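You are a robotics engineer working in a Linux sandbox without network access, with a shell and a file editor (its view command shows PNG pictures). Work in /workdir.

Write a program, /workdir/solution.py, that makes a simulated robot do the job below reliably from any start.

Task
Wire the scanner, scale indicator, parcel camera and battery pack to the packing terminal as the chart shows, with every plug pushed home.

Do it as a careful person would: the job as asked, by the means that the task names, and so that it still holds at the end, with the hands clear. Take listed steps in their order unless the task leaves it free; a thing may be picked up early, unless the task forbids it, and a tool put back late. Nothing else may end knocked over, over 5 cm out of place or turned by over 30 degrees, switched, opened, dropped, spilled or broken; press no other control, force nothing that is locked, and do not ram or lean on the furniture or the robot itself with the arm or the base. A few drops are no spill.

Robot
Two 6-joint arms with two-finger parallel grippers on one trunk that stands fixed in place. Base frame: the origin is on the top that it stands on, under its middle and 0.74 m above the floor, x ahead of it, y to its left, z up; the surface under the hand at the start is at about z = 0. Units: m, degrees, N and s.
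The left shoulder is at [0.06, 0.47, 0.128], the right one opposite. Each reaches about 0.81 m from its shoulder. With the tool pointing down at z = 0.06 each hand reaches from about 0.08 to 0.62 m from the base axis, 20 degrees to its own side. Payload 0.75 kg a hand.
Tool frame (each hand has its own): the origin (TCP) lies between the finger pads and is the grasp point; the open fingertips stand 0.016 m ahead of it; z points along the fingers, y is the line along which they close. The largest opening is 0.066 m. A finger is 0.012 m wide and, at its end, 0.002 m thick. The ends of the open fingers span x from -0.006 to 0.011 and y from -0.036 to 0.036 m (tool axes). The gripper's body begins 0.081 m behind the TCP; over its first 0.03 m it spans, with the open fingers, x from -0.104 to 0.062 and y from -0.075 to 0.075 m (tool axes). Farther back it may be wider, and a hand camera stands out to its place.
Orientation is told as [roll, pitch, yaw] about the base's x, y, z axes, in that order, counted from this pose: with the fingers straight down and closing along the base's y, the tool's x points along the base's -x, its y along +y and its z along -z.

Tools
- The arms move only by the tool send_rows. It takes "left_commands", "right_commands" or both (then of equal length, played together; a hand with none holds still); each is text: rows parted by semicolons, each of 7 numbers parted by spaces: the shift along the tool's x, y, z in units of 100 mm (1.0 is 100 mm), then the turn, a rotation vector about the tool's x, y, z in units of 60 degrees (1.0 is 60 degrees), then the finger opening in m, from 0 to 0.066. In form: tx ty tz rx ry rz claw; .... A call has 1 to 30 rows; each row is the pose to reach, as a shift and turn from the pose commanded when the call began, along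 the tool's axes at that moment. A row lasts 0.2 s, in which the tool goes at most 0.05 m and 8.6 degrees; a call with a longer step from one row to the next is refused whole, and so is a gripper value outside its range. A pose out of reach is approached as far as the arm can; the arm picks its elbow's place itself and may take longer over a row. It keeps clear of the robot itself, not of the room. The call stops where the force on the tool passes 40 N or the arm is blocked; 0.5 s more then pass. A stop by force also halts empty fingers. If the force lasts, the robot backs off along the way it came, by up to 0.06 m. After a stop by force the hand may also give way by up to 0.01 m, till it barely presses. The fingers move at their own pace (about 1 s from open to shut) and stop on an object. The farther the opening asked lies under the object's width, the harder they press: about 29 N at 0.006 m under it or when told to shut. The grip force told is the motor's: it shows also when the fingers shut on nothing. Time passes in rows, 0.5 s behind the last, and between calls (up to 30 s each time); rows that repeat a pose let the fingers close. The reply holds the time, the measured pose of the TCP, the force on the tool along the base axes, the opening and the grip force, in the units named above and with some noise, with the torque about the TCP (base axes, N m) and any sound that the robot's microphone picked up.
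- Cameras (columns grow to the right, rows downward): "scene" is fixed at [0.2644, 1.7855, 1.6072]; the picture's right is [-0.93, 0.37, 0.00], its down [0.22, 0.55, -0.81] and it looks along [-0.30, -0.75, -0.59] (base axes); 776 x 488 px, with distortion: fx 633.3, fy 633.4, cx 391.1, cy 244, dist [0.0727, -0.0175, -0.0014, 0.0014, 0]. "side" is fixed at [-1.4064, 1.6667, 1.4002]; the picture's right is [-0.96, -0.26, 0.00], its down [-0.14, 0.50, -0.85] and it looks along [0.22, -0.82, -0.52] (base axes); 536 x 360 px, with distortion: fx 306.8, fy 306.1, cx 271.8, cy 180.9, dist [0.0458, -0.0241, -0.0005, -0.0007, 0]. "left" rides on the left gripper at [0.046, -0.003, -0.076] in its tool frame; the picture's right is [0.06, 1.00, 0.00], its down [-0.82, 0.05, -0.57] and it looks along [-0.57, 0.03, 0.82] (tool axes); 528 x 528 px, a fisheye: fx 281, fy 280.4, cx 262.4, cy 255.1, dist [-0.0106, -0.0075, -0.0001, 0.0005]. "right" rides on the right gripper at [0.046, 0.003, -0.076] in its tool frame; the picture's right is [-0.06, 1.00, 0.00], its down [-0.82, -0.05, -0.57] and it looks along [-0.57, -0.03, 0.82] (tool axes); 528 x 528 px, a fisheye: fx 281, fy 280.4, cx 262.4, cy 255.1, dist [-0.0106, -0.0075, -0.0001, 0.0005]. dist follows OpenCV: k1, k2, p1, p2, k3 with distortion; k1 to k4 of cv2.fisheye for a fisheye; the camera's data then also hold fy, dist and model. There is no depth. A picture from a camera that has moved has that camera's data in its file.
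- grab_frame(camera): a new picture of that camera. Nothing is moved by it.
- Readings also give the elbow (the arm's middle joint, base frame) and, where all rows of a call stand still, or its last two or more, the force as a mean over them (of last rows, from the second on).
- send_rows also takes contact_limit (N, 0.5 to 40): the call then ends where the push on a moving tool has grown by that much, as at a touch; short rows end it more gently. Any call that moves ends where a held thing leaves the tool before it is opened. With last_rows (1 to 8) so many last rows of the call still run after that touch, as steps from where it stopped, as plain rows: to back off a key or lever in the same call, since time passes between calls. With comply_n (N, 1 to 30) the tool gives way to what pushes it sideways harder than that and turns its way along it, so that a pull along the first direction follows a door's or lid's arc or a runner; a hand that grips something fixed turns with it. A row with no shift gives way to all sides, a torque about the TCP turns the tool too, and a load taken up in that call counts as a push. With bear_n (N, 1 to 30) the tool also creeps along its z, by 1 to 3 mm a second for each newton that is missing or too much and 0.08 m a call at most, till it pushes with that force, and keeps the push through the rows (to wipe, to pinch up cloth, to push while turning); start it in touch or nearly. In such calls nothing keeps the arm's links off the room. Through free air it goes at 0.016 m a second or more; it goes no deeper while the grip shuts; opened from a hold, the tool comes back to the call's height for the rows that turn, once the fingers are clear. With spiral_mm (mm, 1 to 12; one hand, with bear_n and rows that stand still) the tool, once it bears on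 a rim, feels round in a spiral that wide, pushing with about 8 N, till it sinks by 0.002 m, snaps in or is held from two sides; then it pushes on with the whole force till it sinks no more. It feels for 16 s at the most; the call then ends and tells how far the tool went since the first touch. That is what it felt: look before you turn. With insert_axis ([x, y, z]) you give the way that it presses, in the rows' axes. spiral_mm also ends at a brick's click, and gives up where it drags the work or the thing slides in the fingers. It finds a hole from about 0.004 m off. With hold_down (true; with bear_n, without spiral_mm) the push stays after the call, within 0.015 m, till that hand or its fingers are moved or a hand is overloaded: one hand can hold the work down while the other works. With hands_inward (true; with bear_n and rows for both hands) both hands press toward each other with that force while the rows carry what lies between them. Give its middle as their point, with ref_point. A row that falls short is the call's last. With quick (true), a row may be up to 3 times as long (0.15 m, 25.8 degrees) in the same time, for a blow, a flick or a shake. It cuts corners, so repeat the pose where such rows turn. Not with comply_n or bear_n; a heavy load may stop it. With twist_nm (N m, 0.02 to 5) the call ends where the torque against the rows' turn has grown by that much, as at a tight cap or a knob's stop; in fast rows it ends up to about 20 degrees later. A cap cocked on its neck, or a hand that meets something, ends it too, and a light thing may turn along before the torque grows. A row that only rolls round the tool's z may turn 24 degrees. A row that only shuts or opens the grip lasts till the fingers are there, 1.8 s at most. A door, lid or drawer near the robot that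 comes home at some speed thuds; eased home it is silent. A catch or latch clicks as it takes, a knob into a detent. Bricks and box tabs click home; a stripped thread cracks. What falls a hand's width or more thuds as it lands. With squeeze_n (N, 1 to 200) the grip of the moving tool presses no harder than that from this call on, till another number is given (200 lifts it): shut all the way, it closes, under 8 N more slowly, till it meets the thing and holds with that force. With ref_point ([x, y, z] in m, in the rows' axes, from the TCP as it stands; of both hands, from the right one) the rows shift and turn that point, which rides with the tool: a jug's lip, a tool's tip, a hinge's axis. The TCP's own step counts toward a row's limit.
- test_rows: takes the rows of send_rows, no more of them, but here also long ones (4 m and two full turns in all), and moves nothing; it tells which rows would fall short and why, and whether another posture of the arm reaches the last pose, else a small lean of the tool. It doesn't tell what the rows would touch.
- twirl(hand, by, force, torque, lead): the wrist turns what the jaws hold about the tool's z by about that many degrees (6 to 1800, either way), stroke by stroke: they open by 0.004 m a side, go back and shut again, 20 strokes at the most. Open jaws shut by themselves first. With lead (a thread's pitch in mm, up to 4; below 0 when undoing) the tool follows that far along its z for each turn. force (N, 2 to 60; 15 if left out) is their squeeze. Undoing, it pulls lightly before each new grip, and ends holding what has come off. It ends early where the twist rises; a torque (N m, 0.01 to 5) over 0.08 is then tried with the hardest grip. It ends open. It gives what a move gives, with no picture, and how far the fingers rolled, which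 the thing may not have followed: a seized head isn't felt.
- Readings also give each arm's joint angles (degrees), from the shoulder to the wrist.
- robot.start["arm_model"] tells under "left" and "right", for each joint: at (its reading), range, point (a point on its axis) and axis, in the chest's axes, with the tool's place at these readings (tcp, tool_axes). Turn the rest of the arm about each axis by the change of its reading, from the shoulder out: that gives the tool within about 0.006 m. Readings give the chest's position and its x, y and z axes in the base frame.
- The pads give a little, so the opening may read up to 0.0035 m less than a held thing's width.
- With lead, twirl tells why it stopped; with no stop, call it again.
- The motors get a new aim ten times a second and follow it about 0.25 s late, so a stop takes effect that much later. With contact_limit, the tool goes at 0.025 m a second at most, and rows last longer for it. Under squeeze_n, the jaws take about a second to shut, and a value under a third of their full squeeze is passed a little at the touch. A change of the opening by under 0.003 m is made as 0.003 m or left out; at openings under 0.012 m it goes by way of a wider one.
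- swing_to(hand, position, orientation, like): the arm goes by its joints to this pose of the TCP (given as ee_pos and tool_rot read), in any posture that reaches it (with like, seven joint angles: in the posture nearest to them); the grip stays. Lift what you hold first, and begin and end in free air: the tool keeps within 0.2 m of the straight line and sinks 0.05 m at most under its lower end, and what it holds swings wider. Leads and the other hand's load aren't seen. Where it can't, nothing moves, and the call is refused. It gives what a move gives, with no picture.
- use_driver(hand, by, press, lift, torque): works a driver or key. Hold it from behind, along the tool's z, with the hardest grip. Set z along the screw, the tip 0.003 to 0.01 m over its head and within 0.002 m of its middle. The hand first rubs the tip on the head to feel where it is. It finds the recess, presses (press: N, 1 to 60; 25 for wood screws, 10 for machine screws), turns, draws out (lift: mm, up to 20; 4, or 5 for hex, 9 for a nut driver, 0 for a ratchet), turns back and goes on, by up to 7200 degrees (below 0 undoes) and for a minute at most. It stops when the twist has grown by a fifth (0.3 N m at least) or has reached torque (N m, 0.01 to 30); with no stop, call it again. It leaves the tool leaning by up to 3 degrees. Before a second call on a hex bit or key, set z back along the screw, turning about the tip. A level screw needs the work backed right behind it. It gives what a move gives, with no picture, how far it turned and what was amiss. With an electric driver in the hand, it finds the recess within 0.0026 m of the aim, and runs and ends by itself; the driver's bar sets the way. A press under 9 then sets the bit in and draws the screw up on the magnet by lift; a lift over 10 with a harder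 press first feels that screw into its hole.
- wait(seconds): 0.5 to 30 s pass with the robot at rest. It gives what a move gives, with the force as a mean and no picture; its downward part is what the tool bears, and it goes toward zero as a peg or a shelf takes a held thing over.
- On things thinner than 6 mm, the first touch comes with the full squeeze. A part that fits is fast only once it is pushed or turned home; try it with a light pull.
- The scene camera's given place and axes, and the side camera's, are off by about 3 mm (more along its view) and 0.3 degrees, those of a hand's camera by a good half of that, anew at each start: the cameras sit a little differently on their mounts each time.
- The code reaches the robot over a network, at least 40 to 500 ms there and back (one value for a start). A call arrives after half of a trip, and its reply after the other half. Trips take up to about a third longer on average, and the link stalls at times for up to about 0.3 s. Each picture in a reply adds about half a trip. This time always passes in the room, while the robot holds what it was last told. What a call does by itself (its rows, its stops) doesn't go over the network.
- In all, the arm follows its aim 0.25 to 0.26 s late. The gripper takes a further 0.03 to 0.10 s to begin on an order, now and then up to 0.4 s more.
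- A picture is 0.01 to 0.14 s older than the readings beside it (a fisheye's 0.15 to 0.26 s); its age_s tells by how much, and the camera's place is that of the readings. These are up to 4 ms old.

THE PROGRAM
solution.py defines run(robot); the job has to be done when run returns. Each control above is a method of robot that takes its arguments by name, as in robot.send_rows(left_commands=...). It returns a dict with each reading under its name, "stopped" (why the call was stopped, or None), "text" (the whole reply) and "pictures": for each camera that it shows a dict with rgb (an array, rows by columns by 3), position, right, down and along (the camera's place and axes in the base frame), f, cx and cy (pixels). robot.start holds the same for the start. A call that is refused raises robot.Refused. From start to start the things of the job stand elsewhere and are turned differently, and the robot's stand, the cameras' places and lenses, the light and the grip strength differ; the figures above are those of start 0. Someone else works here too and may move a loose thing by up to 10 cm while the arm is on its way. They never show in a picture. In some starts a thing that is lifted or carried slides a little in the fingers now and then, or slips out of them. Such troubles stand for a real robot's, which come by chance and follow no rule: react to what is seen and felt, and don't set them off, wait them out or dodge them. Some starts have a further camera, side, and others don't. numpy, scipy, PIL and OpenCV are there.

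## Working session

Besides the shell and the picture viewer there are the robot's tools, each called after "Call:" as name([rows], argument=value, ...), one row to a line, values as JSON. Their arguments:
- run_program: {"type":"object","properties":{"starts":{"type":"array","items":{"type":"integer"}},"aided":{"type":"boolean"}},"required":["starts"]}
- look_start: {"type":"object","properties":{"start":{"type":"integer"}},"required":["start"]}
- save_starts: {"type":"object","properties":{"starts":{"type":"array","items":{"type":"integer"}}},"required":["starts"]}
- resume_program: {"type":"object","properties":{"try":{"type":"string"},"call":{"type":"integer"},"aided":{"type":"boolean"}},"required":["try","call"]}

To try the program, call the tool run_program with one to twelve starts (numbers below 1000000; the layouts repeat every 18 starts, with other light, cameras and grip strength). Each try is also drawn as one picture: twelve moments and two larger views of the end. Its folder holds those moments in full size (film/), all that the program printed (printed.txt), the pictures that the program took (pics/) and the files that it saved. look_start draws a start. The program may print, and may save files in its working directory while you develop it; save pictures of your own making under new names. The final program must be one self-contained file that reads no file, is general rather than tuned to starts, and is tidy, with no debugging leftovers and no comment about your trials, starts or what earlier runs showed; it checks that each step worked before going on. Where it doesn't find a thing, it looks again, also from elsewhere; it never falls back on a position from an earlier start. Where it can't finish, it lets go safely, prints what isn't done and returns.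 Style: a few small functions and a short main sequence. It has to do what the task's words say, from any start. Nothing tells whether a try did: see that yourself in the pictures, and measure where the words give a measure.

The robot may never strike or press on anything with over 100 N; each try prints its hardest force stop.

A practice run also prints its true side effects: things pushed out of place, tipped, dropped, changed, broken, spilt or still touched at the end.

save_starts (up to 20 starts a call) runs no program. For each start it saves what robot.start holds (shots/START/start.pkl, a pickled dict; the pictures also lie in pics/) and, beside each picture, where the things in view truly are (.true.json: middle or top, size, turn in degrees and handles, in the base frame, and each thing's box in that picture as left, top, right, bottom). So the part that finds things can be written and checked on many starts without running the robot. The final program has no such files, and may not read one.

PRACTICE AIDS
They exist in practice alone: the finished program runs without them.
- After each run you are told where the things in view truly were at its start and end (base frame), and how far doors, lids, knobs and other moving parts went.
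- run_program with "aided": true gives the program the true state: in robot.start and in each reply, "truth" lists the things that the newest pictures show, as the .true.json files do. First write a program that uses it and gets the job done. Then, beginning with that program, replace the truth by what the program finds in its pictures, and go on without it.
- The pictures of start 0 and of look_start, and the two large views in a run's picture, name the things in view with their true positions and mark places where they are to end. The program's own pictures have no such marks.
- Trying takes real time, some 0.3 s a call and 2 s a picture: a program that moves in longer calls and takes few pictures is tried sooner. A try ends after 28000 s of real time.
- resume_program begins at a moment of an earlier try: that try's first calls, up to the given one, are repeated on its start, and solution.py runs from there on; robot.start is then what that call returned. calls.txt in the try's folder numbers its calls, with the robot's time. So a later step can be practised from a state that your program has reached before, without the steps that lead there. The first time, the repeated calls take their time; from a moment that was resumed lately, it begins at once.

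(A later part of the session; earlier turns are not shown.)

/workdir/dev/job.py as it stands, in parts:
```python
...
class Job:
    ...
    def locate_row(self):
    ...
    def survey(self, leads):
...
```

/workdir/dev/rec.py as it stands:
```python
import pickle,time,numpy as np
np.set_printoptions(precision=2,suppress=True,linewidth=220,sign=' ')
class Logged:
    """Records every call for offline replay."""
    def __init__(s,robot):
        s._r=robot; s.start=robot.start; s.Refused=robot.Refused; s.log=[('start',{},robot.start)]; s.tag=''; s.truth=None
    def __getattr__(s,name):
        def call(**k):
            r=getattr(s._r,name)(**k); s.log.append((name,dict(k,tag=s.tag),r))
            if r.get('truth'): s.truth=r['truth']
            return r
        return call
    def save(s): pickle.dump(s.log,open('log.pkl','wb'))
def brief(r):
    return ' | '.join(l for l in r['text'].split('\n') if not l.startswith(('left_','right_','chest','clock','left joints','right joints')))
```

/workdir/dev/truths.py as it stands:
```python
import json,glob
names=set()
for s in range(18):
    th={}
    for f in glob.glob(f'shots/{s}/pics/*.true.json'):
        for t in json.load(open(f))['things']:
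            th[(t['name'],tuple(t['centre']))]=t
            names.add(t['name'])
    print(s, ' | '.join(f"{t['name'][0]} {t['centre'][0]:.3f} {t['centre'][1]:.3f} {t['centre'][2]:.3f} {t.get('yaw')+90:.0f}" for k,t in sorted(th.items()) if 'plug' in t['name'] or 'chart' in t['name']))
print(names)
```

```bash
cd /workdir; python3 dev/truths.py | cut -c1-330; sed -n 1,104p dev/row.py; cat dev/reach.py; ls view shots/0 shots/0/pics
```

```text
0 b 0.276 -0.036 0.007 -26 | b 0.314 0.041 0.007 -26 | r 0.277 -0.129 0.007 35 | r 0.327 -0.200 0.007 35 | w 0.330 0.210 0.006 3 | w 0.335 0.124 0.006 3 | w 0.633 0.001 0.165 2 | y 0.353 0.295 0.006 -29 | y 0.395 0.370 0.006 -29
1 b 0.425 -0.064 0.007 -9 | b 0.439 0.021 0.007 -9 | r 0.346 -0.133 0.007 6 | r 0.356 -0.218 0.007 6 | w 0.340 0.154 0.006 34 | w 0.388 0.082 0.006 37 | y 0.326 0.237 0.006 -27 | y 0.365 0.313 0.006 -27
2 b 0.380 -0.058 0.007 -1 | b 0.383 0.028 0.007 -2 | r 0.374 -0.019 0.007 4 | r 0.383 -0.104 0.007 6 | w 0.413 0.179 0.006 8 | w 0.425 0.094 0.006 8 | y 0.375 0.274 0.006 -15 | y 0.397 0.357 0.006 -15
3 b 0.416 0.067 0.007 20 | b 0.446 -0.014 0.007 20 | r 0.329 -0.105 0.007 14 | r 0.350 -0.189 0.007 14 | w 0.342 0.129 0.006 -28 | w 0.391 0.194 0.006 -29 | w 0.686 0.011 0.165 -1 | y 0.374 0.340 0.006 17 | y 0.399 0.259 0.006 16
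4 b 0.338 -0.034 0.007 -15 | b 0.361 0.049 0.007 -15 | r 0.402 -0.147 0.007 -17 | r 0.427 -0.064 0.007 -17 | w 0.408 0.125 0.006 -22 | w 0.439 0.205 0.006 -21 | y 0.293 0.143 0.006 -24 | y 0.329 0.221 0.006 -22
5 b 0.409 0.131 0.007 11 | b 0.446 0.051 0.007 18 | r 0.399 -0.061 0.007 7 | r 0.410 -0.146 0.007 7 | w 0.348 0.175 0.006 7 | w 0.362 0.081 0.006 12 | y 0.399 0.379 0.006 -12 | y 0.417 0.463 0.006 -12
6 b 0.394 0.117 0.007 30 | b 0.436 0.042 0.007 30 | r 0.395 -0.027 0.007 34 | r 0.443 -0.098 0.007 34 | w 0.364 0.180 0.006 -30 | w 0.408 0.255 0.006 -30 | y 0.274 0.199 0.006 -11 | y 0.290 0.283 0.006 -12
7 b 0.364 -0.030 0.007 -21 | b 0.395 0.050 0.007 -21 | r 0.443 -0.185 0.007 17 | r 0.468 -0.267 0.007 17 | w 0.362 0.113 0.006 0 | w 0.363 0.199 0.006 0 | w 0.668 0.071 0.165 -3 | y 0.406 0.289 0.006 -20 | y 0.436 0.369 0.006 -20
8 b 0.404 -0.060 0.007 -12 | b 0.421 0.025 0.007 -12 | r 0.411 -0.112 0.007 21 | r 0.442 -0.192 0.007 21 | w 0.353 0.070 0.006 0 | w 0.353 0.156 0.006 0 | y 0.396 0.324 0.006 23 | y 0.430 0.245 0.006 23
9 b 0.393 0.230 0.007 3 | b 0.397 0.144 0.007 3 | r 0.319 -0.077 0.007 -33 | r 0.365 -0.004 0.007 -33 | w 0.356 0.181 0.006 0 | w 0.356 0.267 0.006 0 | y 0.387 0.320 0.006 -35 | y 0.437 0.391 0.006 -35
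10 b 0.354 0.071 0.007 -18 | b 0.381 0.153 0.007 -18 | r 0.399 -0.005 0.007 -27 | r 0.438 0.072 0.007 -27 | w 0.377 0.228 0.006 -8 | w 0.390 0.314 0.006 -8 | y 0.387 0.375 0.006 -21 | y 0.418 0.456 0.006 -21
11 b 0.359 -0.061 0.007 -11 | b 0.376 0.023 0.007 -11 | r 0.391 -0.115 0.007 25 | r 0.428 -0.193 0.007 25 | w 0.345 0.086 0.006 -21 | w 0.375 0.167 0.006 -21 | y 0.387 0.284 0.006 -3 | y 0.392 0.370 0.006 -3
12 b 0.381 0.061 0.007 9 | b 0.389 -0.022 0.007 4 | r 0.356 -0.208 0.007 -19 | r 0.383 -0.126 0.007 -19 | w 0.338 0.184 0.006 27 | w 0.361 0.101 0.006 27 | y 0.379 0.347 0.006 29 | y 0.421 0.272 0.006 29
13 b 0.401 -0.016 0.007 -8 | b 0.414 0.069 0.007 -8 | r 0.363 -0.094 0.007 32 | r 0.409 -0.167 0.007 32 | w 0.378 0.127 0.006 -11 | w 0.394 0.211 0.006 -11 | y 0.399 0.356 0.006 2 | y 0.402 0.270 0.006 2
14 b 0.398 0.035 0.007 22 | b 0.429 -0.045 0.007 22 | r 0.289 -0.101 0.007 -1 | r 0.290 -0.015 0.007 -1 | w 0.379 0.192 0.006 3 | w 0.383 0.107 0.006 3 | w 0.674 0.146 0.165 -1 | y 0.400 0.323 0.006 35 | y 0.449 0.252 0.006 35
15 b 0.409 0.032 0.007 0 | b 0.409 0.118 0.007 0 | r 0.394 -0.095 0.007 -1 | r 0.395 -0.009 0.007 -1 | w 0.415 0.072 0.006 -2 | w 0.418 0.158 0.006 -2 | y 0.282 0.238 0.006 15 | y 0.304 0.155 0.006 15
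16 b 0.402 -0.019 0.007 -7 | b 0.412 0.067 0.007 -8 | r 0.411 -0.069 0.007 21 | r 0.441 -0.149 0.007 21 | w 0.383 0.192 0.006 31 | w 0.427 0.118 0.006 31 | w 0.679 0.105 0.165 -3 | y 0.287 0.304 0.006 15 | y 0.309 0.221 0.006 15
17 b 0.309 0.042 0.007 -15 | b 0.333 0.125 0.007 -16 | r 0.370 -0.037 0.007 -14 | r 0.389 0.047 0.007 -14 | w 0.327 0.308 0.006 7 | w 0.338 0.223 0.006 7 | y 0.356 0.445 0.006 6 | y 0.366 0.360 0.006 6
{'yellow plug', 'blue plug', 'short divider strip', 'yellow lead', 'red plug', 'ink carton', 'blue lead', 'white plug', 'red lead', 'white lead', 'blue ink bottle', 'strip stand', 'ink carton leaflet', 'green ink bottle', 'wiring chart', 'long divider strip'}
from lib import *
from functools import lru_cache
from scipy.optimize import least_squares
# advance, ink left, ink right in 1/1409 cap heights
METRIC={'A':(1479,51,1425),'B':(1479,137,1386),'C':(1479,84,1423),'D':(1479,137,1393),'E':(1366,137,1286),'G':(1593,84,1467),
'I':(569,137,432),'K':(1479,137,1460),'L':(1251,137,1188),'M':(1706,137,1569),'N':(1479,137,1341),'O':(1593,84,1507),'P':(1366,137,1296),
'R':(1479,137,1437),'S':(1366,59,1286),'T':(1251,23,1229),'U':(1479,123,1353),'W':(1933,2,1931),'Y':(1366,35,1333),' ':(569,0,0)}
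KERN={'AT':-152,'TA':-152,'PA':-152,'RY':-76}
FINE=0.00005
# text, y, z, cap height, sign
LABELS=[('DATA',.27,.0475,.0093,-1),('SCANNER',.27,.010,.0093,-1),('DATA',.17,.0475,.0093,-1),('SCALE',.17,.010,.0093,-1),
('SCALE',.081,.0475,.009,1),('SCANNER',.027,.0475,.0062,1),('POWER',-.027,.0475,.0082,1),('CAMERA',-.081,.0475,.0068,1),('PACKING TERMINAL',0,.010,.0093,1),
('DATA',-.17,.0475,.0093,-1),('CAMERA',-.17,.010,.0093,-1),('OUTPUT',-.27,.0475,.0075,1),('BATTERY',-.27,.010,.0093,1)]
# y, z, w, h, round, rim
SOCK=[(.27,.03,.0135,.006,0,0),(.17,.03,.005,.005,1,0),(.081,.03,.005,.005,1,1),(.027,.03,.0145,.007,0,1),(-.027,.03,.008,.008,1,1),(-.081,.03,.014,.0105,0,1),(-.17,.03,.0135,.010,0,0),(-.27,.03,.008,.008,1,1)]
@lru_cache(None)
def skeleton(ch):
    im=np.zeros((400,400),np.uint8); cv2.putText(im,ch,(40,340),cv2.FONT_HERSHEY_SIMPLEX,12,255,1)
    P=np.argwhere(im)[:,::-1].astype(float); lo,hi=P.min(0),P.max(0)
    return (P-(lo+hi)/2)/np.maximum(hi-lo,1)
def word(text,cap):
    """ink image at FINE, letter boundaries; centre of ink at the image centre"""
    u=cap/1409; x=0; spans=[]
    for i,ch in enumerate(text):
        a,l,r=METRIC[ch]; spans.append((x+l,x+r)); x+=a+KERN.get(text[i:i+2],0)
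    mid=(spans[0][0]+spans[-1][1])/2
    W=int((x*u+0.012)/FINE)//2*2+1; H=int((cap+0.012)/FINE)//2*2+1
    im=np.full((H,W),255,np.uint8)
    for ch,(l,r) in zip(text,spans):
        if ch==' ': continue
        P=skeleton(ch)*[max(r-l-295,0)*u,(1409-240+(40 if ch in 'CGOS' else 0))*u]+[((l+r)/2-mid)*u,0]
        Q=np.round(P/FINE+[W//2,H//2]).astype(int); im[Q[:,1],Q[:,0]]=0
    k=np.ones((int(240*u/FINE)|1,int(290*u/FINE)|1),np.uint8)
    k=cv2.getStructuringElement(cv2.MORPH_ELLIPSE,k.shape[::-1])
    return cv2.dilate(255-im,k).astype(np.float32)/255,[((l-mid)*u,(r-mid)*u) for l,r in spans]
def marks(labels=LABELS,socks=SOCK,chunk=2):
    out=[]
    for li,(text,y,z,cap,sg) in enumerate(labels):
        im,sp=word(text,cap); H,W=im.shape
        n=len(text); k=max(1,round(n/chunk/1.0)) if chunk else 1
        for part in np.array_split(np.arange(n),k if not chunk else n//chunk):
            a,b=sp[part[0]][0],sp[part[-1]][1]; c=(a+b)/2
            out.append(dict(id=('L',li,int(part[0])),y=y-c,z=z,off=c,im=im*sg,cx=W//2+c/FINE,cy=H//2,w=b-a+0.002,h=cap+0.004))
    if chunk:
      for si,(y,z,w,h,rd,rim) in enumerate(socks):
        N=601; g=(np.arange(N)-N//2)*FINE; X,Y=np.meshgrid(g,g)
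        d=np.hypot(X,Y)-w/2 if rd else np.maximum(abs(X)-w/2,abs(Y)-h/2)
        im=(abs(d)<0.0004)*1.0 if rim else (d<0)*-1.0
        out.append(dict(id=('S',si,0),y=y,z=z,off=0,im=im.astype(np.float32),cx=N//2,cy=N//2,w=w+0.005,h=h+0.005))
    return out
def template(m,res):
    key=('t',res)
    if key not in m:
        w,h=int(m['w']/res)|1,int(m['h']/res)|1; s=res/FINE
        b=cv2.GaussianBlur(m['im'],(0,0),s*0.9)
        X,Y=np.meshgrid((np.arange(w)-w//2)*s+m['cx'],(np.arange(h)-h//2)*s+m['cy'])
        m[key]=cv2.remap(b,X.astype(np.float32),Y.astype(np.float32),cv2.INTER_LINEAR)
    return m[key]
def gray(p):
    if 'g' not in p: p['g']=p['rgb'].astype(np.float32).mean(2)
    return p['g']
def flat(p,C,y,z,w,h,res,x=0,img=None):
    Y,Z=np.meshgrid(y-(np.arange(w)-w//2)*res,z-(np.arange(h)-h//2)*res)
    uv=proj(p,C,np.stack([Y*0+x,Y,Z],-1)).astype(np.float32)
    return cv2.remap(gray(p) if img is None else img,uv[...,0],uv[...,1],cv2.INTER_CUBIC)
def peak(S):
    _,v,_,(i,j)=cv2.minMaxLoc(S)
    if i in (0,S.shape[1]-1) or j in (0,S.shape[0]-1): return 0,i,j
    f=lambda a,b,c:(a-c)/(2*(a-2*b+c)-1e-9)
    return v,i+f(*S[j,i-1:i+2]),j+f(*S[j-1:j+2,i])
def match(p,C,M,reach,thr=0.7):
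    out=[]
    for m in M:
        P=np.array([0,m['y'],m['z']]); uv=proj(p,C,[P,P+[0,.001,0],P+[0,0,.001]])
        if np.hypot(*(uv[0]-264))>275 or uv[0].min()<5 or uv[0].max()>523: continue
        px=0.001/np.sqrt(abs(np.linalg.det(uv[1:]-uv[0])))
        if px>0.0016: continue
        res=0.0003 if px<0.00042 else 0.0005 if px<0.0008 else 0.0008
        t=template(m,res); n=int(reach/res)+2
        im=flat(p,C,m['y'],m['z'],t.shape[1]+2*n,t.shape[0]+2*n,res)
        v,i,j=peak(cv2.matchTemplate(im,t,cv2.TM_CCOEFF_NORMED))
        if v>thr: out.append((m,proj(p,C,P-[0,(i-n)*res,(j-n)*res]),v))
    return out
def fit(p,C,ms,prior,sig=(.03,.03,.03,.1,.1,.1),fs=0.5):
    P=np.array([[0,m['y'],m['z']] for m,_,_ in ms]); U=np.array([u for _,u,_ in ms])
    x=np.zeros(6)
    for it in range(12):
        def res(x):
            Cx=C@expm(x); return (proj(p,Cx,P)-U).ravel(),logm(inv(prior)@Cx)/sig
        r,q=res(x); e=np.hypot(*r.reshape(-1,2).T)
        s=max(fs,8*0.6**it); w=np.repeat(1/np.sqrt(1+(e/s)**2),2)/s
        J=np.array([np.r_[(a-r)*w,b-q]/1e-6 for a,b in (res(x+d) for d in np.eye(6)*1e-6)]).T
        x=x-np.linalg.lstsq(J,np.r_[r*w,q],rcond=None)[0]
    return C@expm(x),e
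def track(p,C,M,W,reaches=(0.006,0.002,0.001),wide=0.02):
    prior=C
    if wide:
        ms=match(p,C,W,wide,0.5)
        if len(ms)>=1: C,e=fit(p,C,ms,prior,fs=2,sig=(.01,.01,.01,.04,.04,.04))
    for r in reaches:
        ms=match(p,C,M,r)
        if len(ms)<4: return None,[],[]
        C,e=fit(p,C,ms,prior)
    return C,ms,e
import sys; sys.path.insert(0,'/workdir/dev')
from replay import *
st=pickle.load(open('shots/0/start.pkl','rb'))
for pitch in(-25,-32,-40):
  for z,yaw in((0.02,0),(0.02,35),(0.02,-35),(0.043,0)):
    a=A(st,'left'); print('pitch',pitch,'z',z,'yaw',yaw)
    for x in (0.52,0.46,0.40,0.34,0.28,0.22):
        s=''; q=a.joints
        for y in np.arange(0.56,-0.30,-0.02):
            g=tool_pose([x,y,z],[0,pitch,yaw]); q1,ok=a.chain.solve(g,a.joints)
            mg=np.minimum(q1-a.chain.limits[0],a.chain.limits[1]-q1)/DEG
            sv=np.linalg.svd(a.chain.jacobian(q1)*np.array([1,1,1,.2,.2,.2])[:,None])[1][-1]
            s+=('X' if not ok else str(mg.argmin()+1) if mg.min()<3 else 's' if sv<0.04 else '.')
        print(x,s)
print('     '+''.join('|' if abs(round(y*100))%10==0 else ' ' for y in np.arange(0.56,-0.30,-0.02)))
shots/0:
pics
start.pkl

shots/0/pics:
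000_left.json
000_left.png
000_left.true.json
000_right.json
000_right.png
000_right.true.json
000_scene.json
000_scene.png
000_scene.true.json
000_side.json
000_side.png
000_side.true.json

view:
a.png
m0.png
m1.png
m2.png
p1.png
p2.png
```

```bash
cd /workdir; cat > solution.py <<'E'
import sys; sys.path.insert(0,'/workdir/dev')
from job import *
from rec import *
def run(robot):
    R=Logged(robot)
    try:
        j=Job(R); print(j.locate_row(), j.calibration.state[:3]/[MM,MM,DEG]); j.survey(LEADS)
        pickle.dump((j.calibration,{l.name:v for l,v in j.loose.items()}),open('state.pkl','wb'))
    finally: R.save()
E
python3 - <<'E'
import json,glob
for s in range(18):
    th={}
    for f in glob.glob(f'shots/{s}/pics/*.true.json'):
        for t in json.load(open(f))['things']:
            if not any(k in t['name'] for k in ('plug','lead','chart')): th[(t['name'],tuple(t['centre']))]=t
    print(s,' | '.join(f"{t['name']} {t['centre']} {t.get('size')} {t.get('yaw')}" for k,t in sorted(th.items()) if 'short' not in t['name']))
E
```

```text
0 long divider strip [0.286, -0.35, 0.033] [0.153, 0.004, 0.042] -90.0
1 long divider strip [0.292, -0.35, 0.033] [0.153, 0.004, 0.042] -90.0 | long divider strip [0.336, -0.35, 0.033] [0.153, 0.004, 0.042] -90.0
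2 long divider strip [0.292, -0.35, 0.033] [0.153, 0.004, 0.042] -90.0 | long divider strip [0.336, -0.35, 0.033] [0.153, 0.004, 0.042] -90.0
3 long divider strip [0.292, -0.35, 0.033] [0.153, 0.004, 0.042] -90.0 | long divider strip [0.336, -0.35, 0.033] [0.153, 0.004, 0.042] -90.0
4 long divider strip [0.292, -0.35, 0.033] [0.153, 0.004, 0.042] -90.0 | long divider strip [0.336, -0.35, 0.033] [0.153, 0.004, 0.042] -90.0
5 long divider strip [0.292, -0.25, 0.033] [0.153, 0.004, 0.042] -90.0 | long divider strip [0.336, -0.25, 0.033] [0.153, 0.004, 0.042] -90.0 | strip stand [0.358, -0.25, 0.011] [0.1, 0.17, 0.022] -90.0
6 long divider strip [0.292, -0.3, 0.033] [0.153, 0.004, 0.042] -90.0 | long divider strip [0.336, -0.3, 0.033] [0.153, 0.004, 0.042] -90.0 | strip stand [0.358, -0.3, 0.011] [0.1, 0.17, 0.022] -90.0
7 long divider strip [0.292, -0.35, 0.033] [0.153, 0.004, 0.042] -90.0 | long divider strip [0.336, -0.35, 0.033] [0.153, 0.004, 0.042] -90.0
8 long divider strip [0.292, -0.35, 0.033] [0.153, 0.004, 0.042] -90.0 | long divider strip [0.336, -0.35, 0.033] [0.153, 0.004, 0.042] -90.0
9 blue ink bottle [0.357, -0.59, 0.04] [0.04, 0.04, 0.079] -110.0 | green ink bottle [0.283, -0.59, 0.04] [0.04, 0.04, 0.079] -90.0 | green ink bottle [0.431, -0.59, 0.04] [0.04, 0.04, 0.079] -110.0 | ink carton [0.358, -0.45, 0.025] [0.163, 0.145, 0.05] -90.0
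10 blue ink bottle [0.357, -0.59, 0.04] [0.04, 0.04, 0.079] -110.0 | green ink bottle [0.283, -0.59, 0.04] [0.04, 0.04, 0.079] -90.0 | green ink bottle [0.431, -0.59, 0.04] [0.04, 0.04, 0.079] -110.0 | ink carton [0.358, -0.45, 0.025] [0.163, 0.145, 0.05] -90.0
11 long divider strip [0.292, -0.35, 0.033] [0.153, 0.004, 0.042] -90.0 | long divider strip [0.336, -0.35, 0.033] [0.153, 0.004, 0.042] -90.0
12 long divider strip [0.292, -0.35, 0.033] [0.153, 0.004, 0.042] -90.0 | long divider strip [0.336, -0.35, 0.033] [0.153, 0.004, 0.042] -90.0 | strip stand [0.358, -0.35, 0.011] [0.1, 0.17, 0.022] -90.0
13 long divider strip [0.292, -0.35, 0.033] [0.153, 0.004, 0.042] -90.0 | long divider strip [0.336, -0.35, 0.033] [0.153, 0.004, 0.042] -90.0
14 long divider strip [0.292, -0.35, 0.033] [0.153, 0.004, 0.042] -90.0 | long divider strip [0.336, -0.35, 0.033] [0.153, 0.004, 0.042] -90.0
15 long divider strip [0.292, -0.35, 0.033] [0.153, 0.004, 0.042] -90.0 | long divider strip [0.336, -0.35, 0.033] [0.153, 0.004, 0.042] -90.0 | strip stand [0.358, -0.35, 0.011] [0.1, 0.17, 0.022] -90.0
16 long divider strip [0.292, -0.35, 0.033] [0.153, 0.004, 0.042] -90.0 | long divider strip [0.336, -0.35, 0.033] [0.153, 0.004, 0.042] -90.0
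17 blue ink bottle [0.307, -0.59, 0.04] [0.04, 0.04, 0.079] -110.0 | green ink bottle [0.381, -0.59, 0.04] [0.04, 0.04, 0.079] -110.0 | ink carton [0.308, -0.45, 0.025] [0.163, 0.145, 0.05] -90.0 | ink carton leaflet [0.587, -0.45, 0.133] [0.42, 0.193, 0.265] -90.0
```

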